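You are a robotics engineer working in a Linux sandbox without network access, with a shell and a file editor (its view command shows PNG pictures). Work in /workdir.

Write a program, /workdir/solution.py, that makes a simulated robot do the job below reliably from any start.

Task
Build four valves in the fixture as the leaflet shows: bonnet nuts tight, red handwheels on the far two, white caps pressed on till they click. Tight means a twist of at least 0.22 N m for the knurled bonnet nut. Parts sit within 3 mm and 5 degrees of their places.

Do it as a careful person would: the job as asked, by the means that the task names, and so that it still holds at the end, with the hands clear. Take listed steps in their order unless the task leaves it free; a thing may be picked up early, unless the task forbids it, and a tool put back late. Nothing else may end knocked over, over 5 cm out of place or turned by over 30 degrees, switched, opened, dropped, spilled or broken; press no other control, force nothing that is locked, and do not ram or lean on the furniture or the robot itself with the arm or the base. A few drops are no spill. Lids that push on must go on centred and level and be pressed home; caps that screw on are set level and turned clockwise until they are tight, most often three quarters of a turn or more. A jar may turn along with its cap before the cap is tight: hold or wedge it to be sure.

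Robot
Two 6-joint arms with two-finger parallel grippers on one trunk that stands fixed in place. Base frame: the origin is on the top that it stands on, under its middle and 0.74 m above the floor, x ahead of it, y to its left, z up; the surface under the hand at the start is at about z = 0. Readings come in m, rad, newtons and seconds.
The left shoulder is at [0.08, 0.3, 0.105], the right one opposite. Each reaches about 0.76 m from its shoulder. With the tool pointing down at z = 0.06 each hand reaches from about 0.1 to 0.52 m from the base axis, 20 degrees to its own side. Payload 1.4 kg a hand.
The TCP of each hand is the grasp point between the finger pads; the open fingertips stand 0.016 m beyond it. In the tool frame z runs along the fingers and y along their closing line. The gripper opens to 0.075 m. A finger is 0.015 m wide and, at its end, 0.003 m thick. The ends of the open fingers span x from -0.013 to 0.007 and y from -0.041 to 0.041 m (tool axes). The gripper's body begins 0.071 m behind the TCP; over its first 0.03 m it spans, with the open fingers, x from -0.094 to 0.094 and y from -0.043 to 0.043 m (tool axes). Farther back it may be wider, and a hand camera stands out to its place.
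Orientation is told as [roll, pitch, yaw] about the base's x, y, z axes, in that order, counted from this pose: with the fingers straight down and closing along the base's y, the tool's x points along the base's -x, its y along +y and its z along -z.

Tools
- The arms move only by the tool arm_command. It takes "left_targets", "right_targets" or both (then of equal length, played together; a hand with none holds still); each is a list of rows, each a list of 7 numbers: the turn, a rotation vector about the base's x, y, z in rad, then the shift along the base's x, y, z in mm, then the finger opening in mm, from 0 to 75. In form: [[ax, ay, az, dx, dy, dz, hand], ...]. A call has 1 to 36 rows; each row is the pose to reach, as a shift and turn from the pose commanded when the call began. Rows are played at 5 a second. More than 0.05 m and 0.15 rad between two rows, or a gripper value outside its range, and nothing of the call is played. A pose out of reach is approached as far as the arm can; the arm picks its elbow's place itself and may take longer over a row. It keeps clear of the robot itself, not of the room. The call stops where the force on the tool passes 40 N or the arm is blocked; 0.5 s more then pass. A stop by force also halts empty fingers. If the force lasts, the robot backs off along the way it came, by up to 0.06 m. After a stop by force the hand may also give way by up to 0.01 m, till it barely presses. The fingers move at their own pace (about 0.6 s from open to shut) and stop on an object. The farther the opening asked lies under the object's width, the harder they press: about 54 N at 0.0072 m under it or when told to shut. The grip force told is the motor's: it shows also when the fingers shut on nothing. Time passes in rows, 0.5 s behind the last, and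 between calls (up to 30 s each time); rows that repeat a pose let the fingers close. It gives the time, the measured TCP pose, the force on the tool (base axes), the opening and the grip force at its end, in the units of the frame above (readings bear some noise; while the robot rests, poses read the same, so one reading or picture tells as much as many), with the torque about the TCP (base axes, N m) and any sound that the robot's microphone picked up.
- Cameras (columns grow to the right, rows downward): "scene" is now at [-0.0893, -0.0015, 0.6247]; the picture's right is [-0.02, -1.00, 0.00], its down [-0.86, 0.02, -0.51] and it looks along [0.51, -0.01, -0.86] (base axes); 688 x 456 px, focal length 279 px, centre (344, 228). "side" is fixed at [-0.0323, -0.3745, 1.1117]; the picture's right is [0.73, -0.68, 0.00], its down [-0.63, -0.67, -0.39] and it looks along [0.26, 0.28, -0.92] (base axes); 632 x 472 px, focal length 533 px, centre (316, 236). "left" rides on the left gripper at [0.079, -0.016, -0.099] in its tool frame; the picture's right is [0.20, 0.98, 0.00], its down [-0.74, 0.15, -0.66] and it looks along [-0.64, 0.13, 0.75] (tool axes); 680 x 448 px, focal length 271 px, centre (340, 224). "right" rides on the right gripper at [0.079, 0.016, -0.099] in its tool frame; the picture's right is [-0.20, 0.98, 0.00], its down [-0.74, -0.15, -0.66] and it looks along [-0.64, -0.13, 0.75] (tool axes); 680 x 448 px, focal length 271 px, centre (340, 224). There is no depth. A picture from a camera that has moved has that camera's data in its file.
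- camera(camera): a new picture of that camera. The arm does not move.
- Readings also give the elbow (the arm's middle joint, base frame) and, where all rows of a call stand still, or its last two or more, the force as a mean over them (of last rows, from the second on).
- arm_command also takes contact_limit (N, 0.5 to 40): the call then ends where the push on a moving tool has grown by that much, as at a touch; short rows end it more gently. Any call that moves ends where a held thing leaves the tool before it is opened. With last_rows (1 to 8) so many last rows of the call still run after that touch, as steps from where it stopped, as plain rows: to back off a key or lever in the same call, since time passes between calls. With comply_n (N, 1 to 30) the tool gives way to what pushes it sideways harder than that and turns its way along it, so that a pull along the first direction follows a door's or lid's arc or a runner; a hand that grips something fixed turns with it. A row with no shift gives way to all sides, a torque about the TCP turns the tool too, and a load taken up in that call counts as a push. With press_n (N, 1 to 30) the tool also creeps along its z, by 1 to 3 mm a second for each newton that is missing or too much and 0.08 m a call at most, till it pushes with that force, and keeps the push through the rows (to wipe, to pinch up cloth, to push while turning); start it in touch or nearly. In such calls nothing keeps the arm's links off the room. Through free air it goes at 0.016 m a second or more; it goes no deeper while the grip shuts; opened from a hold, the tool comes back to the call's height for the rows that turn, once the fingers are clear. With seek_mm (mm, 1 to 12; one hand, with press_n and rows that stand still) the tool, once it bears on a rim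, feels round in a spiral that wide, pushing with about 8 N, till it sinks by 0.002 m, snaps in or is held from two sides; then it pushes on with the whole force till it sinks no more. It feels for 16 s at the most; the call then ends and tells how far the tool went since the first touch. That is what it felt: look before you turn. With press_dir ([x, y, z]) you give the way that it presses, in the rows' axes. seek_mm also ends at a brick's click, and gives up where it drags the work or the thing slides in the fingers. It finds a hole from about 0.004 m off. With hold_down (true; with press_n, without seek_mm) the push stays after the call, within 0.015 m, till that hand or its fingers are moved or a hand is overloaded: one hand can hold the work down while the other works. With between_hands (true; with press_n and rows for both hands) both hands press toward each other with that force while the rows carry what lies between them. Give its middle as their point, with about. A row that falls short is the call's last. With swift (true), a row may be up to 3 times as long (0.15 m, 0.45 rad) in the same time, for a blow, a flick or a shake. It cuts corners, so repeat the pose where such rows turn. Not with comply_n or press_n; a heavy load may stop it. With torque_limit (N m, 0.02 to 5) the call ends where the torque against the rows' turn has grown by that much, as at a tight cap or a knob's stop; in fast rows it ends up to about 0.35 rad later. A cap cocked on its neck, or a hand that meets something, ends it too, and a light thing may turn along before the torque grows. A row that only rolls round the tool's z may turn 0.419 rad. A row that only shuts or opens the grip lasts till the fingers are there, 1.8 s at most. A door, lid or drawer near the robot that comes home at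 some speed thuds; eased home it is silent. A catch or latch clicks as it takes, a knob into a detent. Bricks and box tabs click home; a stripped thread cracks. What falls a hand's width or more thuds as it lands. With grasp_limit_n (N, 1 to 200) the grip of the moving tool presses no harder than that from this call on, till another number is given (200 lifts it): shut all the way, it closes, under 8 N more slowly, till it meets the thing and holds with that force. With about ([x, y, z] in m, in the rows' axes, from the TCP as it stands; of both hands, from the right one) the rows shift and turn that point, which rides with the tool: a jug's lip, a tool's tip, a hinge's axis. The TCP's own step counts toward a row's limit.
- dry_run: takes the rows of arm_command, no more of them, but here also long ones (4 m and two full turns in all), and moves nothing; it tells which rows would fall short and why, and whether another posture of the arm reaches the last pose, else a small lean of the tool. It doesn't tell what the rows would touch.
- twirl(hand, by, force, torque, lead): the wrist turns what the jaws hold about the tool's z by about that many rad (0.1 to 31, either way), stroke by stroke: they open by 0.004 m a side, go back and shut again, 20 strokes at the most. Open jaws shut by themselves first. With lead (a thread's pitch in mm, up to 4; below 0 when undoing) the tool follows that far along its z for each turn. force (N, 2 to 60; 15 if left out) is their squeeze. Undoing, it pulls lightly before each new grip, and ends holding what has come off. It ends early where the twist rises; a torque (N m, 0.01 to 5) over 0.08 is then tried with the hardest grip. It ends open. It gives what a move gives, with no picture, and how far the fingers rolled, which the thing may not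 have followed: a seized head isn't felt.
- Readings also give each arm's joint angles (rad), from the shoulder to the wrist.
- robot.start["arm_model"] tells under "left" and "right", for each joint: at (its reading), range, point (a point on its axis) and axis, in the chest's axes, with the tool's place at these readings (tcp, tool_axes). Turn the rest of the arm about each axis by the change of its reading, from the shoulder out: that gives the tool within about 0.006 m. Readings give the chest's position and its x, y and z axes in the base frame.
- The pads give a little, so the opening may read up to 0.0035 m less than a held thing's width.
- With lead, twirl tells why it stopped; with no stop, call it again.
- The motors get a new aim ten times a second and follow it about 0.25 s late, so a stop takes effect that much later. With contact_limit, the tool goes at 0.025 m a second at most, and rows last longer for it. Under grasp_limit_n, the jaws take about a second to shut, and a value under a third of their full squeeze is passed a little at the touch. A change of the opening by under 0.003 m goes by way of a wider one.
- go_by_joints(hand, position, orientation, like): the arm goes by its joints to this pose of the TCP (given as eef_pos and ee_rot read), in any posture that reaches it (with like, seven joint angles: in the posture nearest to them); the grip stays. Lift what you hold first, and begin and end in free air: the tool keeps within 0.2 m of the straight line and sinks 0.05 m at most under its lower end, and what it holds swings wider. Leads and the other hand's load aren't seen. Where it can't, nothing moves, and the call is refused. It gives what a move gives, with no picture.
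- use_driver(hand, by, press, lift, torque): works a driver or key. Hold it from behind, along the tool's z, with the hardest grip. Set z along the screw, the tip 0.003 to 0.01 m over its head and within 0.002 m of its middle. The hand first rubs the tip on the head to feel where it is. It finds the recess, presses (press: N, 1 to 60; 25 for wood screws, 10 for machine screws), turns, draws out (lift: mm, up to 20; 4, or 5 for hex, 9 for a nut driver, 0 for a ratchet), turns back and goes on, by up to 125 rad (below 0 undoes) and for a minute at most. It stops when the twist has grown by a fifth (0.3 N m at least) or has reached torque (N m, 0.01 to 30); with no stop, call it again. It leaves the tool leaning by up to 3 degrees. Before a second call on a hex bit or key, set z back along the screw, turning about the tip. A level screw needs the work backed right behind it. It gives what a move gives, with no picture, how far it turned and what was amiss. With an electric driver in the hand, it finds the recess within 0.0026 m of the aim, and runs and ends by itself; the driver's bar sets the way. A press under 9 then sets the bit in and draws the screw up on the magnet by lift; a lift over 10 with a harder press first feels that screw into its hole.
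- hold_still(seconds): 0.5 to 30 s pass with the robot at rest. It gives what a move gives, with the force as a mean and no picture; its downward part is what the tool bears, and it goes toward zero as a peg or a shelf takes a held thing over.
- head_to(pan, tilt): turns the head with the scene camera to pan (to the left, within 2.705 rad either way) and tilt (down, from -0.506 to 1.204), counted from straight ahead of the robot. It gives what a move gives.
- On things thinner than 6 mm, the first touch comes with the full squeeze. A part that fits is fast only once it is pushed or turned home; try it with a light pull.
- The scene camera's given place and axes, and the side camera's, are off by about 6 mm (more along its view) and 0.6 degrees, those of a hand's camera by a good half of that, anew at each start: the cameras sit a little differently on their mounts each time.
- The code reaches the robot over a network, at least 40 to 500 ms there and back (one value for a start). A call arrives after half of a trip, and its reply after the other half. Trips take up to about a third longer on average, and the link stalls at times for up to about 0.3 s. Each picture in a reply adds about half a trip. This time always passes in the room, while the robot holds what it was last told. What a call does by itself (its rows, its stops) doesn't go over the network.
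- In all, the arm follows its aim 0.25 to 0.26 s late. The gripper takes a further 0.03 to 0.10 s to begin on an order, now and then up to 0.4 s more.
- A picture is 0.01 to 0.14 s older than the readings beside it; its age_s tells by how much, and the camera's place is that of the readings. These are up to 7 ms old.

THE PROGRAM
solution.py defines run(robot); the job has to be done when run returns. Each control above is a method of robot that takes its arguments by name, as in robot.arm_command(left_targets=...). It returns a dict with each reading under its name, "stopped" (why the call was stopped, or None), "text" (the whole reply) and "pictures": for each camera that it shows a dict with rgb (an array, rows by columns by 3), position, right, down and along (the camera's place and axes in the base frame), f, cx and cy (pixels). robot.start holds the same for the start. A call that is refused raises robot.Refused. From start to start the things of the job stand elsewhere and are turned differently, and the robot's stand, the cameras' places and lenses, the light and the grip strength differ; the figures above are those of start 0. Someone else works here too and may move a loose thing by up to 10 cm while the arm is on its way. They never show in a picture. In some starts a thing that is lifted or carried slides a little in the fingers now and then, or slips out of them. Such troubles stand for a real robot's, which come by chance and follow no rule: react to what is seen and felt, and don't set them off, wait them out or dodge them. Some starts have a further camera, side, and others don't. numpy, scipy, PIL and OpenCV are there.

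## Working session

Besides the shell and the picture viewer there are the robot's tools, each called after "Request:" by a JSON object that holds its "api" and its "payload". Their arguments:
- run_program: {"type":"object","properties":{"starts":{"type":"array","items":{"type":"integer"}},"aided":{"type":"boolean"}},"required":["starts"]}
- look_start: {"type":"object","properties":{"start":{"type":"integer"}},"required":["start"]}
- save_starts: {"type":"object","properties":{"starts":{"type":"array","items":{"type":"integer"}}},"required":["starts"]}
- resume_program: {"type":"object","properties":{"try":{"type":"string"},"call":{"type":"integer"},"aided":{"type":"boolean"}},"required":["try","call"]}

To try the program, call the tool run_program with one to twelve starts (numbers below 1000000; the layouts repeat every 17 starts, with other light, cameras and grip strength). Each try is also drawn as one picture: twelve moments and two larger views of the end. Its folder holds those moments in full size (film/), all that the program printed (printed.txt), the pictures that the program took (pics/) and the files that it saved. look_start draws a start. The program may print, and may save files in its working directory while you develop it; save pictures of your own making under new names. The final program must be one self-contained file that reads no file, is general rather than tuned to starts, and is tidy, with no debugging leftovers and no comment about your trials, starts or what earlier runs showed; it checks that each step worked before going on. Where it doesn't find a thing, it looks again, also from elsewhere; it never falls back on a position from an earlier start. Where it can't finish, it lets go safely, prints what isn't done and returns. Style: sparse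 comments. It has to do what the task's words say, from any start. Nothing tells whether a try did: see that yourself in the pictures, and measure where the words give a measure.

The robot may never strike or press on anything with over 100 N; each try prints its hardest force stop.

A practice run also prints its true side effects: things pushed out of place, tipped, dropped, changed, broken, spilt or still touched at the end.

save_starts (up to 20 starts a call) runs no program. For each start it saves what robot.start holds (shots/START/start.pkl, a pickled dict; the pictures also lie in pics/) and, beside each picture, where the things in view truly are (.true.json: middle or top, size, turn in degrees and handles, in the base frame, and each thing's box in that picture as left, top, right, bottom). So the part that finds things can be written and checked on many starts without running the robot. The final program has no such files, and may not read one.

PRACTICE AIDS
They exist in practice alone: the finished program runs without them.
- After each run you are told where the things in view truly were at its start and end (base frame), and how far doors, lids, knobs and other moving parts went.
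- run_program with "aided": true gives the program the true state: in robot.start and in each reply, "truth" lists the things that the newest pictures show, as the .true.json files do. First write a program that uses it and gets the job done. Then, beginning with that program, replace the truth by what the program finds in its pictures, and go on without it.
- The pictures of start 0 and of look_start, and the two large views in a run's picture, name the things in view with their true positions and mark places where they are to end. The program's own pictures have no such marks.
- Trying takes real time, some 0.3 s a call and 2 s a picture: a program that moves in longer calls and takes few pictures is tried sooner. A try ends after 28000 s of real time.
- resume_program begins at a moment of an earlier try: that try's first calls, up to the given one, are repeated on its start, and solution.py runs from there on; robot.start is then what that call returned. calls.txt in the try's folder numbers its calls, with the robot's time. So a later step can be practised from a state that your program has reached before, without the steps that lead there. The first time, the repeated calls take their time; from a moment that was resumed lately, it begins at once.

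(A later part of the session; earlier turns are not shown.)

```bash
cd /workdir && cat src/a_kin.py src/b_vis.py
```

```text
"""Builds four three-way valves in the fixture: bodies, spindles, bonnet nuts, handwheels, caps."""
import itertools

import cv2
import numpy as np
from scipy.optimize import least_squares
from scipy.spatial.transform import Rotation

from dbg import dbg, snap, checkpoint  # DEV
cv2.setNumThreads(1)

# ---------------------------------------------------------------- geometry and kinematics

UP = np.array([0.0, 0.0, 1.0])
DOWN = np.diag([-1.0, 1.0, -1.0])
BASES = {"left": np.array([0.06, 0.3, 0.105]), "right": np.array([0.06, -0.3, 0.105])}
LINKS = np.array([[0.02, 0, 0], [0, 0, 0.264], [0.245, 0, 0.06], [0, 0, -0.074], [0, 0, 0], [-0.044, 0, -0.1663]])
AXES = np.eye(3)[[2, 1, 1, 1, 0, 2]]
LOW = np.array([-2.58, -1.536, -1.536, -3.107, -1.536, -2.059])
HIGH = np.array([2.58, 2.059, 1.483, -0.035, 1.536, 2.059])


def unit(v):
    return v / np.maximum(np.linalg.norm(v, axis=-1, keepdims=True), 1e-12)


def turn(vector):
    return Rotation.from_rotvec(vector).as_matrix()


def turn_of(matrix):
    return Rotation.from_matrix(matrix).as_rotvec()


def rot_z(angle):
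    c, s = np.cos(angle), np.sin(angle)
    return np.array([[c, -s, 0], [s, c, 0], [0, 0, 1.0]])


def rot_y(angle):
    c, s = np.cos(angle), np.sin(angle)
    return np.array([[c, 0, s], [0, 1.0, 0], [-s, 0, c]])


def pose(R=np.eye(3), p=(0, 0, 0)):
    T = np.eye(4)
    T[:3, :3], T[:3, 3] = R, p
    return T


def poses(R, p):
    T = np.tile(np.eye(4), (len(R), 1, 1))
    T[:, :3, :3], T[:, :3, 3] = R, p
    return T


def inv(T):
    return pose(T[:3, :3].T, -T[:3, :3].T @ T[:3, 3])


def apply(T, points):
    return np.asarray(points) @ T[:3, :3].T + T[:3, 3]


def lifted(T, height):
    return pose(p=UP * height) @ T


def moved(T, twist, pivot):
    R = turn(twist[:3])
    return pose(R, pivot - R @ pivot + twist[3:]) @ T


def tilt_of(T):
    return np.arccos(np.clip(T[2, 2], -1, 1))


def heading(v):
    return np.arctan2(v[1], v[0])


def gap(a, b):
    return np.linalg.norm(np.asarray(a)[..., :2] - np.asarray(b)[..., :2], axis=-1)


def between(A, B, count):
    change, shift = turn_of(B[:3, :3] @ A[:3, :3].T), B[:3, 3] - A[:3, 3]
    return [pose(turn(change * t) @ A[:3, :3], A[:3, 3] + shift * t) for t in np.arange(1, count + 1) / count]


def chain(side, postures):
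    """Tool poses and joint places for rows of joint angles."""
    R, points = np.eye(3), [np.tile(BASES[side], (len(postures), 1))]
    for angles, axis, link in zip(np.transpose(postures), AXES, LINKS):
        R = R @ turn(angles[:, None] * axis)
        points.append(points[-1] + R @ link)
    return poses(R @ DOWN, points[-1]), np.stack(points, 1)


def inverse(side, T):
    """Joint angles, elbow up, for one or many tool poses; NaN beyond the arm's length."""
    R = T[..., :3, :3] @ DOWN
    w = T[..., :3, 3] - R @ LINKS[5] - BASES[side]
    q1 = np.arctan2(w[..., 1], w[..., 0])
    c, s = np.cos(q1)[..., None], np.sin(q1)[..., None]
    outward, sideways = c * R[..., 0, :] + s * R[..., 1, :], c * R[..., 1, :] - s * R[..., 0, :]
    pitch = np.arctan2(outward[..., 2], R[..., 2, 2])
    x = np.hypot(w[..., 0], w[..., 1]) - 0.02 + 0.074 * np.sin(pitch)
    z = w[..., 2] + 0.074 * np.cos(pitch)
    upper, fore, span = 0.264, np.hypot(0.245, 0.06), np.hypot(x, z)
    span = np.where((span > 0.08) & (span < upper + fore), span, np.nan)
    q2 = np.arctan2(x, z) - np.arccos((upper ** 2 + span ** 2 - fore ** 2) / (2 * upper * span))
    q3 = np.arctan2(x - upper * np.sin(q2), z - upper * np.cos(q2)) - np.arctan2(0.245, 0.06) - q2
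    return np.stack([q1, q2, q3, pitch - q2 - q3, -np.arcsin(np.clip(sideways[..., 2], -1, 1)),
                     np.arctan2(sideways[..., 0], sideways[..., 1])], -1)


def slack(q):
    """How far a posture keeps from the joints' ends and from the stretched elbow (rad)."""
    ends = np.minimum(q - LOW, HIGH - q).min(-1)
    return np.nan_to_num(np.minimum(ends, (q[..., 2] + 1.15) / 4), nan=-1.0)


# ---------------------------------------------------------------- models of the fixture, the parts and the hand

PLATE_TOP = 0.0142
NESTS = np.array([[0.048, 0.055], [0.048, -0.055], [-0.048, 0.055], [-0.048, -0.055]])
PLATE = np.array([[-0.1029, -0.1041, 0], [0.0794, 0.1041, PLATE_TOP]])
LUGS = np.array([[-0.026, -0.126, 0], [0.003, 0.126, 0.008]])
BLOCKS = np.array([[[x + cx - dx, y + s * cy - dy, PLATE_TOP], [x + cx + dx, y + s * cy + dy, PLATE_TOP + 0.011]]
                   for x, y in NESTS for s in (-1, 1)
                   for cx, cy, dx, dy in ((-0.02115, 0.02165, 0.00887, 0.00936), (0.0158, 0.0235, 0.0035, 0.0085))])
FINGER = np.array([[-24.8, 0, -8.1], [-5.8, 0, 15.3], [4.9, 0.1, 15.6], [5.8, 2.6, 15.7], [6.5, 7.2, -12.6],
                   [7.9, 23.3, -54.8]]) / 1000


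def corners(box):
    return np.array(list(itertools.product(*np.transpose(box))))


def points_along(a, b, count, sign):
    """Edge rows: point, tangent, and +1 or -1 if the left side is brighter or darker (0: unknown)."""
    a, b = np.asarray(a), np.asarray(b)
    return np.c_[np.linspace(a, b, count + 2)[1:-1], np.tile([*unit(b - a), sign], (count, 1))]


def all_block_edges():
    """Edge rows, each with a face that must look at the eye and one that must look away."""
    rows, normals = [], np.array([[0, 1, 0], [-1, 0, 0], [0, -1, 0], [1, 0, 0], [0, 1, 0]])
    for (x0, y0, z0), (x1, y1, z1) in BLOCKS:
        ring = [(x1, y1), (x0, y1), (x0, y0), (x1, y0), (x1, y1)]
        for a, b, face, following in zip(ring, ring[1:], normals, normals[1:]):
            count = 5 if gap(a, b) > 0.012 else 2
            for start, end, n, front, back in (((*a, z1), (*b, z1), count, UP, -UP), ((*a, z0), (*b, z0), count, face, -UP),
                                               ((*b, z0), (*b, z1), 2, face, following), ((*b, z1), (*b, z0), 2, following, face)):
                rows.append(np.c_[points_along(start, end, n, 1), np.tile([*front, *back], (n, 1))])
    return np.vstack(rows)


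BLOCK_EDGES = all_block_edges()


def block_edges(eye):
    toward = eye - BLOCK_EDGES[:, :3]
    return BLOCK_EDGES[((toward * BLOCK_EDGES[:, 7:10]).sum(1) > 0) & ((toward * BLOCK_EDGES[:, 10:]).sum(1) < 0)]


def open_finger_edges(width):
    outlines = [((FINGER + [0, width / 2, 0]) * [1, s, 1], s) for s in (1, -1)]
    return np.vstack([points_along(a, b, count, s) for outline, s in outlines
                      for a, b, count in zip(outline, outline[1:], (14, 5, 2, 10, 12))])


def hand_hulls(width):
    tip = np.vstack([FINGER[:5], [[0.0065, 0, -0.0126], [-0.028, 0.007, -0.0126], [-0.0058, 0.0026, 0.0153]]])
    root = np.vstack([corners([[-0.028, 0, -0.0126], [0.0065, 0.0072, -0.0126]]),
                      corners([[-0.07, 0, -0.075], [0.008, 0.027, -0.06]])])
    rail = corners([[-0.094, -0.05 - width / 4, -0.15], [0.01, 0.05 + width / 4, -0.06]])
    return [(hull + [0, width / 2, 0]) * [1, s, 1] for hull in (tip, root) for s in (1, -1)] + [rail]


def hand_balls(width):
    """Balls (x, y, z, radius) in the tool frame that fill the fingers, the gripper and its camera."""
    finger = [(x, y, z, y) for y, z, xs in ((1.6, 14.2, (-6, -1, 4.5)), (2.4, 6, (-12, -4, 4)), (3.2, -4, (-20, -8, 3)),
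                                            (4.5, -16, (-28, -13, 2)), (7.5, -30, (-36, -18, 0)),
                                            (11, -47, (-46, -25, -3)), (14, -66, (-60, -33, -6))) for x in xs]
    finger = np.array(finger) / 1000 + [0, width / 2, 0, 0]
    body = [(x, y, -88, 17) for x in (-77, -44, -10) for y in (-32, 0, 32)]
    body += [(-44, 0, z, 42) for z in (-125, -166)] + [(35, 0, -125, 22), (86, -16, -108, 27), (86, 16, -108, 27)]
    return np.vstack([finger, finger * [1, -1, 1, 1], np.array(body) / 1000])


class Shape:
    """A part, in mm: cylinders (axis, radius, from, to), circular marks (axis, radius, height, contrast sign),
    and the height and diameter at which it is gripped."""

    def __init__(self, cylinders, marks, grip, width):
        self.cylinders = [(np.roll(np.eye(3), 2 - axis, 0), r / 1000, a / 1000, b / 1000) for axis, r, a, b in cylinders]
        self.marks = np.vstack([self.circle(np.roll(np.eye(3), 2 - axis, 0), r / 1000, z / 1000, sign, 16 + 4 * int(r / 2))
                                for axis, r, z, sign in marks])
        self.grip, self.width = grip / 1000, width / 1000
        self.hulls = [np.vstack([self.circle(A, r, z, 0, 20)[:, :3] for z in (a, b)]) for A, r, a, b in self.cylinders]
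        self.points = np.vstack(self.hulls)
        self.foot, self.top = self.points[:, 2].min(), self.points[:, 2].max()
        self.middle, self.radius = UP * (self.foot + self.top) / 2, gap(self.points, (0, 0)).max()

    @staticmethod
    def circle(A, radius, z, sign, count):
        angles = np.arange(count) * 2 * np.pi / count
        c, s = np.cos(angles), np.sin(angles)
        return np.c_[np.c_[radius * c, radius * s, z + 0 * c] @ A, np.c_[-s, c, 0 * c] @ A, sign + 0 * c]

    def hides(self, points, eye):
        hidden = np.zeros(len(points), bool)
        for A, radius, z0, z1 in self.cylinders:
            p, d = points @ A.T, unit(eye - points) @ A.T + 1e-9
            a, b = (d[:, :2] ** 2).sum(1), (p[:, :2] * d[:, :2]).sum(1)
            half = np.sqrt(np.maximum(b ** 2 - a * ((p[:, :2] ** 2).sum(1) - (radius - 1e-4) ** 2), 0))
            ends = np.sort((np.array([z0 + 1e-4, z1 - 1e-4]) - p[:, 2:]) / d[:, 2:], 1)
            enter, leave = np.maximum((-b - half) / a, ends[:, 0]), np.minimum((-b + half) / a, ends[:, 1])
            hidden |= leave > np.maximum(enter, 0)
        return hidden

    def edges(self, eye):
        rows = [self.marks]
        for A, radius, z0, z1 in self.cylinders:
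            x, y, _ = A @ eye
            if np.hypot(x, y) > 2 * radius and z1 - z0 > 0.0135:
                for s in (1, -1):
                    angle = np.arctan2(y, x) + s * np.arccos(radius / np.hypot(x, y))
                    side = radius * (np.cos(angle) * A[0] + np.sin(angle) * A[1])
                    rows.append(points_along(side + z0 * A[2], side + z1 * A[2], int((z1 - z0) / 0.0018), 0))
        rows = np.vstack(rows)
        return rows[~self.hides(rows[:, :3], eye)]

    def distance(self, points):
        nearest = np.inf
        for A, radius, z0, z1 in self.cylinders:
            p = points @ A.T
            out, over = np.hypot(p[..., 0], p[..., 1]) - radius, np.maximum(z0 - p[..., 2], p[..., 2] - z1)
            nearest = np.minimum(nearest, np.hypot(np.maximum(out, 0), np.maximum(over, 0)) + np.minimum(np.maximum(out, over), 0))
        return nearest

    def resting(self, R, place, level=0.0):
        """The pose with this orientation whose middle is over the place and that touches the level."""
        return pose(R, [*(place[:2] - (R @ self.middle)[:2]), level - (self.points @ R[2]).min()])


WHEEL = Shape([(2, 22, 0, 13.1), (2, 9.3, 13.1, 13.9)], [(2, 17.2, 13.1, -1), (2, 9.3, 13.9, 1), (2, 4.4, 13.9, -1)], 12, 45)
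SHAPES = {
    "body": Shape([(1, 10.7, -24, 24), (1, 11.6, -38, -24), (1, 11.6, 24, 38), (0, 10.7, -22, 0), (0, 11.6, -36, -22),
                   (2, 13.9, 0, 37), (2, 12.8, 37, 39.2)],
                  [(1, 6.9, -38, 0), (1, 6.9, 38, 0), (0, 6.9, -36, 0), (2, 11.1, 39.2, 0), (2, 12.8, 39.2, 0)], 35, 28),
    "spindle": Shape([(2, 9.1, 0, 21.5), (2, 13.1, 21.5, 23.6), (2, 6.3, 23.6, 40), (2, 3.9, 40, 61.6), (2, 2.7, 61.6, 64)],
                     [(2, 13.1, 23.6, 0), (2, 6.0, 40, 0), (2, 3.9, 61.6, 0), (2, 2.7, 64, 0)], 37, 12.6),
    "nut": Shape([(2, 17.9, 0, 15.3), (2, 10.8, 15.3, 18)], [(2, 17.9, 15.3, 0), (2, 10.2, 18, 0), (2, 7.1, 18, 0)], 12.5, 36.5),
    "red wheel": WHEEL,
    "blue wheel": WHEEL,
    "cap": Shape([(2, 8.4, 0, 14.5)], [(2, 8.4, 14.5, 1), (2, 8.4, 0.5, 0)], 13, 17),
}

# ---------------------------------------------------------------- pictures


def sample(image, pixels, how=cv2.INTER_LINEAR):
    pixels = np.clip(pixels, -9999, 9999).astype(np.float32)
    if pixels.ndim == 2:
        return sample(image, pixels[None], how)[0] if len(pixels) else image[0, :0]
    return cv2.remap(image, pixels[..., 0], pixels[..., 1], how)


def disc(radius):
    return cv2.getStructuringElement(cv2.MORPH_ELLIPSE, (2 * radius + 1,) * 2)


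def grid(reach, step, axes=np.eye(3)[:2]):
    ticks = np.arange(-round(reach / step), round(reach / step) + 1) * step
    return np.array(list(itertools.product(ticks, repeat=len(axes)))) @ axes


class View:
    def __init__(self, picture):
        self.rgb = np.ascontiguousarray(picture["rgb"])
        self.f, self.centre = picture["f"], np.array([picture["cx"], picture["cy"]]) - 0.5
        axes = np.array([picture["right"], picture["down"], picture["along"]]).T
        self.T = pose(turn(turn_of(axes)), picture["position"])
        self.soft = cv2.GaussianBlur(self.rgb.astype(np.float32), (0, 0), 0.7)
        light = np.log(cv2.GaussianBlur(self.soft, (0, 0), 1.0) + 20)
        self.slopes = [cv2.Sobel(light, -1, 1, 0) / 8, cv2.Sobel(light, -1, 0, 1) / 8]
        self.free = np.zeros(self.rgb.shape[:2], np.uint8)
        self.free[3:-3, 3:-3] = 1

    def project(self, points):
        local = (points - self.T[:3, 3]) @ self.T[:3, :3]
        return local[..., :2] / np.maximum(local[..., 2:], 0.004) * self.f + self.centre

    def on_level(self, pixels, z):
        flat = (np.asarray(pixels, float) - self.centre) / self.f
        rays = np.concatenate([flat, np.ones_like(flat[..., :1])], -1) @ self.T[:3, :3].T
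        return self.T[:3, 3] + rays * (z - self.T[2, 3]) / np.minimum(rays[..., 2:], -0.01)

    def cover(self, hulls, grow=0):
        mask = np.zeros_like(self.free)
        for hull in hulls:
            depth = (hull - self.T[:3, 3]) @ self.T[:3, 2] - 0.02
            front = depth > 0
            if front.any():
                share = depth[front, None] / (depth[front, None] - depth[~front])
                cuts = hull[front, None] + share[..., None] * (hull[~front] - hull[front, None])
                pixels = self.project(np.vstack([hull[front], cuts.reshape(-1, 3)]))
                cv2.fillConvexPoly(mask, cv2.convexHull((pixels * 16).astype(np.int32)), 1, shift=4)
        return cv2.dilate(mask, disc(grow)) if grow else mask

    def without(self, hulls, grow=3):
        return self.free & (1 - self.cover(hulls, grow))

    def colours(self):
        """Masks by hue, measured against the green mat so that a colour cast cancels."""
        light = np.log(cv2.GaussianBlur(self.soft, (0, 0), 0.6) + 8)
        red, blue = light[..., 0] - light[..., 1], light[..., 2] - light[..., 1]
        green = (red < -0.1) & (blue < 0) & (red + blue < -0.28) & (red + blue > -0.55)
        mat = [np.median(c[green][::7]) for c in (red, blue, light[..., 1])] if green.sum() > 3000 else (-0.24, -0.14, 4.8)
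        red, blue, bright = red - mat[0], blue - mat[1], light.min(2) - mat[2]
        masks = {"red": (red > 0.65) & (blue > -0.2), "blue": (blue > 0.38) & (red < 0.02)}
        masks["mat"] = (red + 0.4 * blue < 0.11) & (np.abs(blue) < 0.15) & (bright > -1.3)
        masks["brass"] = (red - blue > 0.3) & (blue < -0.07) & (red > 0.07) & ~masks["red"]
        glint = (bright > 0.25) & (blue < 0.6 * red) & ~masks["mat"]
        for _ in range(8):
            masks["brass"] |= glint & (cv2.dilate(masks["brass"].astype(np.uint8), disc(1)) > 0)
        coloured = cv2.dilate((masks["red"] | masks["blue"] | masks["brass"]).astype(np.uint8), disc(2)) > 0
        masks["grey"] = ~(masks["mat"] | coloured)
        masks["white"] = masks["grey"] & (bright > 0.1)
        masks["slate"] = masks["grey"] & (blue - 0.4 * red > 0.06)
        return {name: mask.astype(np.uint8) for name, mask in masks.items()}


def shown_edges(view, edges, T, free):
    rows = edges(apply(inv(T), view.T[:3, 3]))
    points = apply(T, rows[:, :3])
    pixels = view.project(points)
    along = unit(view.project(points + rows[:, 3:6] @ T[:3, :3].T * 1e-5) - pixels)
    keep = sample(free, pixels, cv2.INTER_NEAREST) > 0
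    return points[keep], pixels[keep], (along[:, ::-1] * [1, -1])[keep], rows[keep, 6]


def best_shift(view, edges, T, shifts, free):
    """The model's pose under the shift that lays most of its edges on edges of the picture, and that share."""
    points, _, normals, signs = shown_edges(view, edges, T, np.ones_like(free))
    if len(points) < 10:
        return T, 0.0
    step = 1 + len(points) // 200
    pixels, (nx, ny), signs = view.project(points[::step] + shifts[:, None]), normals[::step].T[:, :, None], signs[::step]
    gx, gy = (sample(slope, pixels) for slope in view.slopes)
    across = gx * nx + gy * ny
    strength = np.where(signs == 0, (across ** 2).sum(2), np.maximum(across.sum(2) * signs, 0) ** 2 / 3)
    match = (strength / ((gx ** 2 + gy ** 2).sum(2) + 0.04 ** 2)) ** 2
    seen = sample(free, pixels, cv2.INTER_NEAREST)
    scores = (match * seen).sum(1) / (seen.sum(1) + 0.1 * seen.shape[1])
    return pose(p=shifts[scores.argmax()]) @ T, scores.max()


def nearest_edges(view, pixels, normals, signs, reach):
    """Offset along each normal to the likeliest edge of the picture, and that edge's contrast."""
    steps = np.arange(-reach - 0.75, reach + 0.76, 0.25)
    profile = sample(view.soft, pixels[:, None] + normals[:, None] * steps[:, None], cv2.INTER_CUBIC)
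    jump = profile[:, 4:] - profile[:, :-4]
    strength = np.where(signs[:, None] == 0, np.linalg.norm(jump, axis=2), jump.sum(2) * signs[:, None] / 3 ** 0.5)
    before, here, after, steps = strength[:, :-2], strength[:, 1:-1], strength[:, 2:], steps[3:-3]
    peaks = np.where((here >= before) & (here > after) & (here > 4), here, 0)
    k = (np.arange(len(pixels)), (np.sqrt(peaks) * np.exp(-0.5 * (steps / reach) ** 2)).argmax(1))
    bend = np.minimum(before[k] - 2 * here[k] + after[k], -1e-6)
    return steps[k[1]] + 0.25 * np.clip(0.5 * (before[k] - after[k]) / bend, -1, 1), peaks[k]


def fit_edges(view, edges, expected, spread, free, start=None, pivot=None, reaches=(4, 3, 2, 1.5, 1.5)):
    """The pose near the expected one (spread: turn and shift about the pivot) that lays a model's edges on the
    picture's, with the share and the number of edge points that fit."""
    pivot = expected[:3, 3] if pivot is None else pivot
    change = np.eye(4) if start is None else start @ inv(expected)
    twist, prior = np.r_[turn_of(change[:3, :3]), apply(change, pivot) - pivot], np.diag(1 / np.square(spread))
    for reach in reaches:
        points, pixels, normals, signs = shown_edges(view, edges, moved(expected, twist, pivot), free)
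        if len(points) < 10:
            return expected, 0.0, 0
        offsets, contrast = nearest_edges(view, pixels, normals, signs, reach)
        slope = ((view.project(points + np.eye(3)[:, None] * 1e-5) - pixels) * normals).sum(2).T / 1e-5
        J, step = np.c_[np.cross(points - pivot - twist[3:], slope), slope], np.zeros(6)
        for scale in np.geomspace(reach, max(0.45, reach / 4), 5):
            weights = 2 * contrast ** 2 / (contrast ** 2 + 12.0 ** 2) / (1 + ((offsets - J @ step) / scale) ** 2) ** 2
            step = np.linalg.solve(J.T @ (J * weights[:, None]) + prior, J.T @ (weights * offsets) - prior @ twist)
        twist = np.r_[turn_of(turn(step[:3]) @ turn(twist[:3])), twist[3:] + step[3:]]
    good = (np.abs(offsets - J @ step) < 0.7) & (contrast > 5)
    return moved(expected, twist, pivot), good.mean(), good.sum()


def find_pattern(view, image, boxes, surround):
    """Where, seen from above, the image is highest on the boxes' tops and low round them; and how well that matches."""
    cell = 0.003
    xs, ys = np.arange(-0.1, 0.8, cell), np.arange(-0.85, 0.85, cell)
    level = np.full((len(xs), len(ys)), 0.75 * boxes[0, 1, 2] + 0.25 * boxes[0, 0, 2])
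    plan = sample(image.astype(np.float32), view.project(np.stack([*np.meshgrid(xs, ys, indexing="ij"), level], -1)))
    plan += np.random.default_rng(0).normal(0, 0.02, plan.shape).astype(np.float32) - cv2.GaussianBlur(plan, (0, 0), surround)
    patch, best = grid(40 * cell, cell, np.eye(2)).reshape(81, 81, 1, 2), (None, -1.0)
    for yaw in np.radians(np.arange(-90, 91, 3.0)):
        local = patch @ rot_z(yaw)[:2, :2]
        pattern = ((local > boxes[:, 0, :2] - 0.001) & (local < boxes[:, 1, :2] + 0.001)).all(3).any(2).astype(np.float32)
        pattern = cv2.GaussianBlur(pattern, (0, 0), 0.7) - cv2.GaussianBlur(pattern, (0, 0), surround)
        _, score, _, (j, i) = cv2.minMaxLoc(cv2.matchTemplate(plan, pattern, cv2.TM_CCOEFF_NORMED))
        if score > best[1]:
            best = pose(rot_z(yaw), [xs[i + 40], ys[j + 40], 0]), score
    return best
```

```bash
cd /workdir && cat src/c_bench.py src/d_arm.py
```

```text
# ---------------------------------------------------------------- what stands on the bench

HUES = {"body": "grey", "spindle": "brass", "nut": "brass", "red wheel": "red", "blue wheel": "blue", "cap": "grey"}
ON_TABLE = [0.01, 0.01, 0.1, 0.01, 0.01, 0.002]
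RACK = np.array([[-0.102, -0.023, 0], [0.102, 0.023, 0.021]])
LEAFLET = np.array([[0, -0.22, 0], [0.12, 0.22, 0.31]])
STAND = [(pose(rot_y(-0.2), [0.008, 0, 0]), np.array([[-0.022, -0.022, 0], [0.022, 0.022, 0.5]])),
         (pose(), np.array([[-0.048, -0.048, 0], [0.048, 0.048, 0.05]]))]
STAND += [(pose(p=base * [1, 1, 0]), np.array([[-0.036, -0.105, 0], [0.036, 0.105, 0.02]])) for base in BASES.values()]


class Thing:
    def __init__(self, kind, T, merit=0.0, eye=None):
        self.kind, self.shape, self.T, self.merit = kind, SHAPES[kind], T, merit
        self.eye, self.failures = self.middle + UP if eye is None else eye, 0

    @property
    def middle(self):
        return apply(self.T, self.shape.middle)

    @property
    def upright(self):
        return tilt_of(self.T) < 0.2

    def hulls(self):
        return [apply(self.T, hull) for hull in self.shape.hulls]


def ways_to_lie(kind):
    """Orientations in which a part comes to rest: the usual ones, then those of a part that has fallen."""
    yaws = [rot_z(yaw) for yaw in np.radians(np.arange(0, 360, 15))]
    if kind == "body":
        return yaws, [R @ side for R in yaws for side in (rot_y(1.5), rot_y(-2.35), turn([2.35, 0, 0]), turn([-2.35, 0, 0]))]
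    if kind == "spindle":
        return yaws[:1], [R @ rot_y(lean) for R in yaws for lean in (1.38, 1.8)]
    return yaws[:1], [R @ rot_y(np.pi / 2) for R in yaws[:12]]


def match_outline(view, shape, R, level, blob, origin, free):
    """Rests the shape on a level under a blob; gives the overlap of the two outlines and the pose."""
    middle = np.argwhere(blob).mean(0)[::-1] + origin
    height = level + (R @ shape.middle)[2] - (shape.points @ R[2]).min()
    aim = view.on_level(middle, height)
    T, overlap = shape.resting(R, aim, level), 0.0
    for last in (False, True):
        drawn = np.zeros_like(blob)
        for pixels in (view.project(apply(T, shape.points)) - origin).reshape(len(shape.hulls), -1, 2):
            cv2.fillConvexPoly(drawn, cv2.convexHull((np.clip(pixels, -999, 999) * 16).astype(np.int32)), 1, shift=4)
        whole = drawn.sum()
        drawn &= free
        if drawn.sum() < 0.55 * whole + 1:
            return 0.0, T
        overlap = (drawn & blob).sum() / (drawn | blob).sum() * (drawn.sum() / whole) ** 0.3
        if not last:
            T = pose(p=aim - view.on_level(np.argwhere(drawn).mean(0)[::-1] + origin, height)) @ T
    return overlap, T


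def sharpen(view, shape, T, free):
    """Refines the pose of a part on the table by its edges; gives the pose and the share of edges that fit."""
    pixel = np.linalg.norm(T[:3, 3] - view.T[:3, 3]) / view.f
    start, _ = best_shift(view, shape.edges, T, grid(0.003 + 2 * pixel, 1.2 * pixel), free)
    return fit_edges(view, shape.edges, start, ON_TABLE, free, pivot=apply(T, shape.middle), reaches=(3, 2, 1.5, 1.5))[:2]


def identify(view, kinds, level, blob, origin, free):
    """The part that explains a blob best, or None."""
    window = free[origin[1]:origin[1] + blob.shape[0], origin[0]:origin[0] + blob.shape[1]]
    best = (0.0, None)
    for fallen in (0, 1):
        tried = [(*match_outline(view, SHAPES[kind], R, level(kind), blob, origin, window), kind)
                 for kind in kinds for R in ways_to_lie(kind)[fallen]]
        for overlap, T, kind in sorted(tried, key=lambda t: -t[0])[:2]:
            if overlap > 0.5:
                pixel = np.linalg.norm(T[:3, 3] - view.T[:3, 3]) / view.f
                T, share = sharpen(view, SHAPES[kind], T, free) if pixel < 0.0015 else (T, 0.55)
                score = overlap + 0.5 * share - (0.04 + 70 * pixel) * fallen
                if score > max(best[0], 0.85):
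                    best = score, Thing(kind, T, score - 250 * pixel, view.T[:3, 3])
        if best[0] > 1.15:
            break
    return best[1]


def box_distance(points, box):
    beyond = np.maximum(box[0] - points, points - box[1])
    return np.linalg.norm(np.maximum(beyond, 0), axis=-1) + np.minimum(beyond.max(-1), 0)


def rod_distance(points, a, b):
    along = np.clip(((points - a) * (b - a)).sum(-1) / ((b - a) ** 2).sum(-1), 0, 1)
    return np.linalg.norm(points - a - along[..., None] * (b - a), axis=-1)


def arm_rods(joints):
    """An arm's links as (end, end, radius), from its joint places."""
    foot = joints[..., 0, :] * [1, 1, 0]
    return [(foot, joints[..., 0, :], 0.043)] + [(joints[..., i, :], joints[..., j, :], radius) for i, j, radius in
                                                 ((1, 2, 0.048), (2, 3, 0.045), (3, 4, 0.045), (4, 6, 0.09))]


class Bench:
    def __init__(self, fixture):
        self.fixture = fixture
        self.leaflet = self.rack = None
        self.loose, self.built, self.arms = [], [[] for _ in NESTS], []

    def boxes(self):
        found = [(T, box) for T, box in ((self.leaflet, LEAFLET), (self.rack, RACK)) if T is not None]
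        blocks = np.array([BLOCKS[:, 0].min(0), BLOCKS[:, 1].max(0)])
        return [(self.fixture, box) for box in (PLATE, LUGS, blocks)] + STAND + found

    def mounted(self):
        return [thing for stack in self.built for thing in stack]

    def level(self, place, kind):
        """The height of what a part would stand on here; a spindle sinks into the rack."""
        for T, box, height in ((self.rack, RACK, 0.005 if kind == "spindle" else 0.02), (self.fixture, PLATE, PLATE_TOP)):
            if T is not None and box_distance(apply(inv(T), place)[:2], box[:, :2]) < -0.006:
                return height
        return 0.0

    def distance(self, points, ignore=()):
        """Distance of points from everything on the bench but the table and the arms, up to 0.1 m."""
        nearest = np.full(points.shape[:-1], 0.1)
        for T, box in self.boxes():
            nearest = np.minimum(nearest, box_distance(apply(inv(T), points), box))
        for thing in self.loose + self.mounted():
            near = np.abs(points - thing.middle).max(-1) < 0.11
            if thing not in ignore and near.any():
                nearest[near] = np.minimum(nearest[near], thing.shape.distance(apply(inv(thing.T), points[near])))
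        return nearest

    def robot_hulls(self, view):
        ball = unit(grid(1, 1, np.eye(3)))
        rods = [rod for arm in self.arms for rod in arm_rods(arm.joint_places())]
        return [np.vstack([a + ball * r, b + ball * r]) for a, b, r in rods if rod_distance(view.T[:3, 3], a, b) > r + 0.05]

    def note_leaflet(self, view):
        white = view.colours()["white"] & view.without(self.robot_hulls(view))
        for contour in sorted(cv2.findContours(white, cv2.RETR_EXTERNAL, cv2.CHAIN_APPROX_SIMPLE)[0], key=cv2.contourArea)[:-4:-1]:
            ring = view.on_level(cv2.approxPolyDP(cv2.convexHull(contour), 4, True)[:, 0], 0)
            edges = [(a, b) for a, b in zip(ring, np.roll(ring, 1, 0)) if 0.36 < abs(a[1] - b[1]) < gap(a, b) < 0.5]
            if edges:
                a, b = sorted(min(edges, key=lambda e: e[0][0] + e[1][0]), key=lambda p: p[1])
                if 0.3 < a[0] < 0.9:
                    self.leaflet = pose(rot_z(np.arctan2(a[0] - b[0], b[1] - a[1])) @ rot_y(0.55), (a + b) / 2 - [0.008, 0, 0])
                    return

    def note_rack(self, view):
        masks = view.colours()
        clear = view.without([apply(T, corners(box)) for T, box in self.boxes()] + self.robot_hulls(view))
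        clear &= 1 - cv2.morphologyEx(1 - masks["mat"], cv2.MORPH_OPEN, disc(20))
        rack, score = find_pattern(view, clear * (masks["slate"] + masks["grey"] - masks["white"]), RACK[None], 12)
        self.rack = rack if score > 0.55 else None

    def note(self, view, around=None):
        """Brings the list of loose parts up to date with a picture; gives the parts that it shows."""
        masks = view.colours()
        fixed = [apply(T, corners(box + [[-0.004], [0.004]])) for T, box in self.boxes()]
        fixture, stand = fixed[:3], fixed[3:len(fixed) - (self.rack is not None)]
        clear = view.without(stand + self.robot_hulls(view) + [hull for thing in self.mounted() for hull in thing.hulls()], 2)
        bare = clear & view.without(fixture, 1)
        for thing in list(self.loose):
            drawn = view.cover(thing.hulls())
            close = np.linalg.norm(thing.middle - view.T[:3, 3]) < 0.4
            if close and sample(clear, view.project(thing.shape.points), cv2.INTER_NEAREST).mean() > 0.7:
                if (drawn & clear & masks[HUES[thing.kind]]).sum() < 0.1 * (drawn & clear).sum():
                    self.loose.remove(thing)
        seen = [thing for hue in ("brass", "red", "blue", "grey")
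                for thing in self.parts_in(view, hue, masks, bare if hue == "grey" else clear, around)]
        return [self.merge(thing, around is not None) for thing in seen]

    def parts_in(self, view, hue, masks, free, around):
        mask = cv2.morphologyEx(cv2.morphologyEx(masks[hue] & free, cv2.MORPH_CLOSE, disc(1)), cv2.MORPH_OPEN, disc(1))
        for contour in cv2.findContours(mask, cv2.RETR_EXTERNAL, cv2.CHAIN_APPROX_NONE)[0]:
            x, y, w, h = cv2.boundingRect(contour)
            place = view.on_level([x + w / 2, y + h / 2], 0.012)
            rays = unit(view.on_level(contour[::2, 0], 0.012) - view.T[:3, 3])
            size = np.linalg.norm(np.ptp(rays, axis=0)) * np.linalg.norm(place - view.T[:3, 3])
            kinds = [kind for kind, shape in SHAPES.items()
                     if HUES[kind] == hue and 0.4 < size / np.linalg.norm(np.ptp(shape.points, axis=0)) < 1.4]
            if (not kinds or rays[:, 2].mean() > -0.35 or min(gap(place, base) for base in BASES.values()) > 0.75
                    or place[0] < -0.1 or (around is not None and gap(place, around) > 0.13)):
                continue
            origin = np.maximum([x - w // 2 - 4, y - h // 2 - 4], 0)
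            window = np.s_[origin[1]:y + h + h // 2 + 4, origin[0]:x + w + w // 2 + 4]
            blob = cv2.drawContours(np.zeros_like(mask), [contour], 0, 1, -1)[window] & free[window]
            if hue == "grey" and (blob & masks["white"][window]).sum() < (0.03 if "body" in kinds else 0.15) * blob.sum():
                continue
            place = view.on_level([x + w / 2, y + h / 2], 0.03)
            thing = identify(view, kinds, lambda kind: self.level(place, kind), blob, origin, free)
            if thing:
                yield thing

    def merge(self, new, fresh):
        """Two sightings are of one part if the line of sight of the poorer passes through the better."""
        for old in sorted(self.loose, key=lambda old: gap(old.middle, new.middle)):
            poorer, better = sorted((old, new), key=lambda thing: thing.merit)
            radius = max(old.shape.radius, new.shape.radius)
            in_line = rod_distance(better.middle, poorer.eye, poorer.middle) < 0.008 + radius and poorer.merit < 0.85
            if HUES[old.kind] == HUES[new.kind] and gap(old.middle, new.middle) < (0.04 if in_line else 0.008) + radius:
                if new.merit > old.merit - 0.25 * fresh:
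                    old.kind, old.shape, old.T, old.merit, old.eye = new.kind, new.shape, new.T, new.merit, new.eye
                return old
        self.loose.append(new)
        return new


# ---------------------------------------------------------------- one arm

ERROR_MEAN = np.array([0, -0.015, 0] + [0] * 9)
ERROR_SPREAD = np.array([0.008, 0.01, 0.02, 0.015, 0.015, 0.008] + [0.01] * 3 + [0.06] * 3)


class Trouble(Exception):
    """A step went wrong and has to be tried afresh."""


def sag(q):
    return np.sin(q @ np.array([[0, 0, 0], [1, 1, 0], [0, 1, 0], [0, 1, 0], [0, 0, 1], [0, 0, 0]])) @ \
        np.array([[0, 0.006, 0, 0, 0, 0], [0, 0, 0, -0.01, 0, 0], [0, 0, 0, 0, -0.008, 0]])


class Arm:
    """Poses are true ones, in the bench's frame. The arm's errors (base pose, joint zeros) are learnt from pictures
    of the fixture."""

    def __init__(self, robot, side):
        self.robot, self.side, self.outward = robot, side, 1 if side == "left" else -1
        self.bench = self.held = self.lag = None
        self.read(robot.start)
        self.aim, self.opening = self.reading, min(self.width, 0.075)
        self.mount = inv(self.reading) @ View(robot.start["pictures"][side]).T
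        self.sightings, self.drift = [], np.eye(4)
        self.use_errors(ERROR_MEAN)
        self.rest = np.array([1.7 * self.outward, -0.2, 0.32, -0.2, 0, 0])

    def read(self, reply):
        self.reply = reply
        self.reading = pose(Rotation.from_euler("xyz", reply[self.side + "_ee_rot"]).as_matrix() @ DOWN, reply[self.side + "_eef_pos"])
        self.q, self.width = inverse(self.side, self.reading), reply[self.side + "_gripper_width"]

    def use_errors(self, errors):
        self.errors, self.base = errors, moved(np.eye(4), errors[:6], BASES[self.side] * [1, 1, 0] + [0.25, 0, 0])

    def true_poses(self, postures):
        postures = np.asarray(postures)
        T, joints = chain(self.side, postures + self.errors[6:] + sag(postures))
        return self.drift @ self.base @ T, apply(self.drift @ self.base, joints)

    @property
    def T(self):
        return self.true_poses([self.q])[0][0]

    def joint_places(self):
        return self.true_poses([self.q])[1][0]

    def posture(self, T):
        q = inverse(self.side, inv(self.drift @ self.base) @ np.asarray(T)) - self.errors[6:]
        return q - sag(q - sag(q))

    def learn(self, camera):
        self.sightings.append((self.q, camera @ inv(self.mount)))
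        postures, seen = (np.array(column) for column in zip(*self.sightings))

        def misfit(errors):
            self.use_errors(errors)
            T = self.true_poses(postures)[0]
            return np.r_[turn_of(T[:, :3, :3] @ seen[:, :3, :3].transpose(0, 2, 1)).ravel() / 0.004,
                         (T - seen)[:, :3, 3].ravel() / 0.001, (errors - ERROR_MEAN) / ERROR_SPREAD]

        self.drift = np.eye(4)
        self.use_errors(least_squares(misfit, self.errors, x_scale=ERROR_SPREAD, loss="soft_l1", f_scale=2, max_nfev=20).x)

    # ---- seeing

    def look(self):
        view = View(self.robot.camera(camera=self.side)["pictures"][self.side])
        view.T = self.mount
        view.free = view.without(hand_hulls(self.width), 2)
        view.T = self.T @ self.mount
        return view

    def fit_mount(self):
        """Finds where the camera sits on the hand from the outline of the open fingers."""
        view = View(self.robot.camera(camera=self.side)["pictures"][self.side])
        view.T = np.eye(4)
        rows = open_finger_edges(self.width)
        shifts = grid(1, 0.2, np.diag([0.005, 0.005, 0.014]))
        start, _ = best_shift(view, lambda eye: rows, inv(self.mount), shifts, view.free)
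        T, share, _ = fit_edges(view, lambda eye: rows, inv(self.mount), [0.004] * 3 + [0.002, 0.002, 0.005], view.free,
                                start, np.zeros(3))
        return share, inv(T)

    def sight_fixture(self, view, rough=False):
        """The camera's true pose as the fixture's blocks show it, or None."""
        hulls = [hull for thing in self.bench.mounted() + self.bench.loose for hull in thing.hulls()]
        free = view.without(hulls + [apply(self.T, hull) for hull in (self.held.hulls() if self.held else [])])
        tries = [(np.zeros(3), 0.008)] * (not rough) + [(np.zeros(3), 0.04)] + [(0.06 * s * d, 0.04) for d in np.eye(3) for s in (1, -1)]
        best = (None, 0.5, 0)
        for lean, reach in tries:
            guess = moved(self.bench.fixture, np.r_[lean, 0, 0, 0], view.T[:3, 3])
            start, _ = best_shift(view, block_edges, guess, grid(reach, 0.002), free)
            fit = fit_edges(view, block_edges, self.bench.fixture, np.repeat([0.1, 0.03] if rough else [0.01, 0.003], 3), free,
                            start, self.T[:3, 3], (10, 8, 6) * rough + (4, 3, 2, 1.5, 1.5))
            if fit[1] > best[1] and fit[2] > 35:
                best = fit
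            if best[1] > 0.68:
                break
        return None if best[0] is None else self.bench.fixture @ inv(best[0]) @ view.T

    def look_at_fixture(self):
        """A picture whose pose, like the arm's from now on, is set right by the fixture if it shows."""
        view = self.look()
        camera = self.sight_fixture(view)
        dbg("sight", None if camera is None else (apply(camera @ inv(view.T), self.T[:3, 3]) - self.T[:3, 3]) * 1000)  # DEV
        if camera is not None:
            self.drift, view.T = camera @ inv(view.T) @ self.drift, camera
        return view

    # ---- moving

    def play(self, postures, opening=None, **options):
        """Sends one row per posture; tells whether all of them ran."""
        self.opening = self.opening if opening is None else min(opening, 0.075)
        path, last = [], self.aim
        for T in chain(self.side, np.asarray(postures))[0]:
            steps = max(np.linalg.norm(T[:3, 3] - last[:3, 3]) / 0.048, np.linalg.norm(turn_of(T[:3, :3] @ last[:3, :3].T)) / 0.145)
            path += between(last, T, int(steps) + 1)
            last = T
        for k in range(0, len(path), 36):
            rows = [np.r_[turn_of(T[:3, :3] @ self.aim[:3, :3].T), (T[:3, 3] - self.aim[:3, 3]) * 1000, self.opening * 1000].tolist()
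                    for T in path[k:k + 36]]
            self.read(self.robot.arm_command(**{self.side + "_targets": rows}, **options))
            stopped = self.reply["stopped"] or "out of reach" in self.reply["text"]
            self.aim = self.reading if stopped else path[k:k + 36][-1]
            if self.held and self.width < 0.002:
                raise Trouble(f"the {self.held.kind} slipped out of the fingers")
            if stopped:
                return False
        return True

    def aimed(self):
        return self.true_poses([inverse(self.side, self.aim)])[0][0]

    def follow(self, path, opening=None, **options):
        postures = self.posture(path)
        if slack(postures).min() < -0.01:
            raise Trouble("the way is out of reach")
        return self.play(postures, opening, **options)

    def line(self, T, step=0.01, opening=None, **options):
        start = self.aimed()
        return self.follow(between(start, T, int(np.linalg.norm(T[:3, 3] - start[:3, 3]) / step) + 1), opening, **options)

    def grip(self, opening, **options):
        return self.play([inverse(self.side, self.aim)], opening, **options)

    def settle(self, T, tolerance, point=(0, 0, 0), tries=6):
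        """Nudges the command until a point of the tool is where the pose has it, for the joints stick and give."""
        for k in range(tries):
            miss = apply(T, point) - apply(self.T, point)
            if np.linalg.norm(miss * [1, 1, 0.6]) < tolerance:
                return True
            self.follow([pose(p=miss * 0.85) @ self.aimed()])
        return False

    def room(self, postures, width, ignore=(), load=None):
        """For each posture the hand's distance from things and from the robot, and its height over the table."""
        T, joints = self.true_poses(postures)
        balls = hand_balls(width)
        if load is not None:
            balls = np.vstack([balls, np.c_[load, np.zeros(len(load))]])
        points = np.einsum("nij,bj->nbi", T[:, :3, :3], balls[:, :3]) + T[:, None, :3, 3]
        nearest = self.bench.distance(points, ignore) - balls[:, 3]
        others = [rod for arm in self.bench.arms if arm is not self for rod in arm_rods(arm.joint_places())]
        for a, b, radius in arm_rods(joints[:, None])[:2] + others:
            nearest = np.minimum(nearest, 3 * (rod_distance(points, a, b) - radius - balls[:, 3] - 0.005))
        return nearest.min(1), (points[..., 2] - balls[:, 3]).min(1)

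    def raised(self, q, height, leeway=0.12):
        """A posture near q with the hand at that height: the tool leans, and draws in, as far as needed."""
        T = self.true_poses([q])[0][0]
        if T[2, 3] >= height:
            return q
        outward, across = rot_z(q[0]).T[:2]
        tries = np.array(sorted(itertools.product(np.arange(0, 0.7, 0.03), np.arange(0, leeway + 0.001, 0.015)),
                                key=lambda t: t[0] + 14 * t[1]))
        postures = self.posture(poses(turn(-tries[:, :1] * across) @ T[:3, :3], [*T[:2, 3], height] - tries[:, 1:] * outward))
        good = slack(postures) > 0.015
        return postures[good.argmax()] if good.any() else q

    def ways(self, start, goal):
        yield [start, goal]
        for height in (0.09, 0.13, 0.17, 0.21):
            a, b = self.raised(start, height), self.raised(goal, height)
            yield [start, a, b, goal]
        for shoulder in (0.1, 0.45):
            c, d = (np.array([q[0], shoulder, -0.15 - shoulder, -0.1, 0, q[5]]) for q in (a, b))
            yield from ([start, a, (c + d) / 2, b, goal], [start, a, c, d, b, goal], [start, a, c * 0.7, d * 0.7, b, goal])
        for change in np.random.default_rng(0).normal(0, [0.3, 0.2, 0.2, 0.1, 0.1, 0.7], (40, 2, 6)):
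            yield [start, *np.clip([a, b] + change, LOW + 0.05, HIGH - 0.05), goal]

    def travel(self, goal, opening=None):
        """Goes to a posture by the first of some ways over and around things that keeps clear of them."""
        load = apply(self.held.T, self.held.shape.points[::5]) if self.held else None
        width = max(self.width, opening or 0)
        best = (-1.0, None)
        for way in self.ways(inverse(self.side, self.aim), goal):
            fine = np.vstack([np.linspace(p, q, 2 + int(np.abs(p - q).max() / 0.03)) for p, q in zip(way, way[1:])])
            room = np.minimum(*self.room(fine, width, load=load))
            T = chain(self.side, fine)[0]
            ends = [room[k] + 0.25 * np.linalg.norm(T[:, :3, 3] - T[k, :3, 3], axis=1) - 0.004 for k in (0, -1)]
            spare = (room - np.minimum(np.minimum(*ends), 0.018)).min()
            if spare > best[0]:
                best = spare, fine, T
            if spare >= 0:
                break
        if best[0] < -0.01:
            raise Trouble("no clear way")
        _, fine, T = best
        shifts = np.linalg.norm(np.diff(T[:, :3, 3], axis=0), axis=1)
        turns = np.linalg.norm(turn_of(T[1:, :3, :3] @ T[:-1, :3, :3].transpose(0, 2, 1)), axis=1)
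        rows = np.r_[0, np.cumsum(np.max([shifts / 0.04, turns / 0.14, np.abs(np.diff(fine, axis=0)).max(1) / 0.2], 0) + 1e-9)]
        ticks = np.r_[np.arange(0.5, rows[-1] - 0.6, 1), max(rows[-1] - 0.3, 0), rows[-1]]
        if not self.play(np.transpose([np.interp(ticks, rows, angles) for angles in fine.T]), opening):
            raise Trouble("the arm was stopped on its way")

    def rise(self, height):
        start = self.aimed()
        self.line(self.true_poses([self.raised(self.posture(start), self.T[2, 3] + height)])[0][0], 0.012)

    def parked(self):
        return np.abs(self.q - self.rest).max() < 0.1

    def park(self):
        if not self.parked():
            self.travel(self.rest)
```

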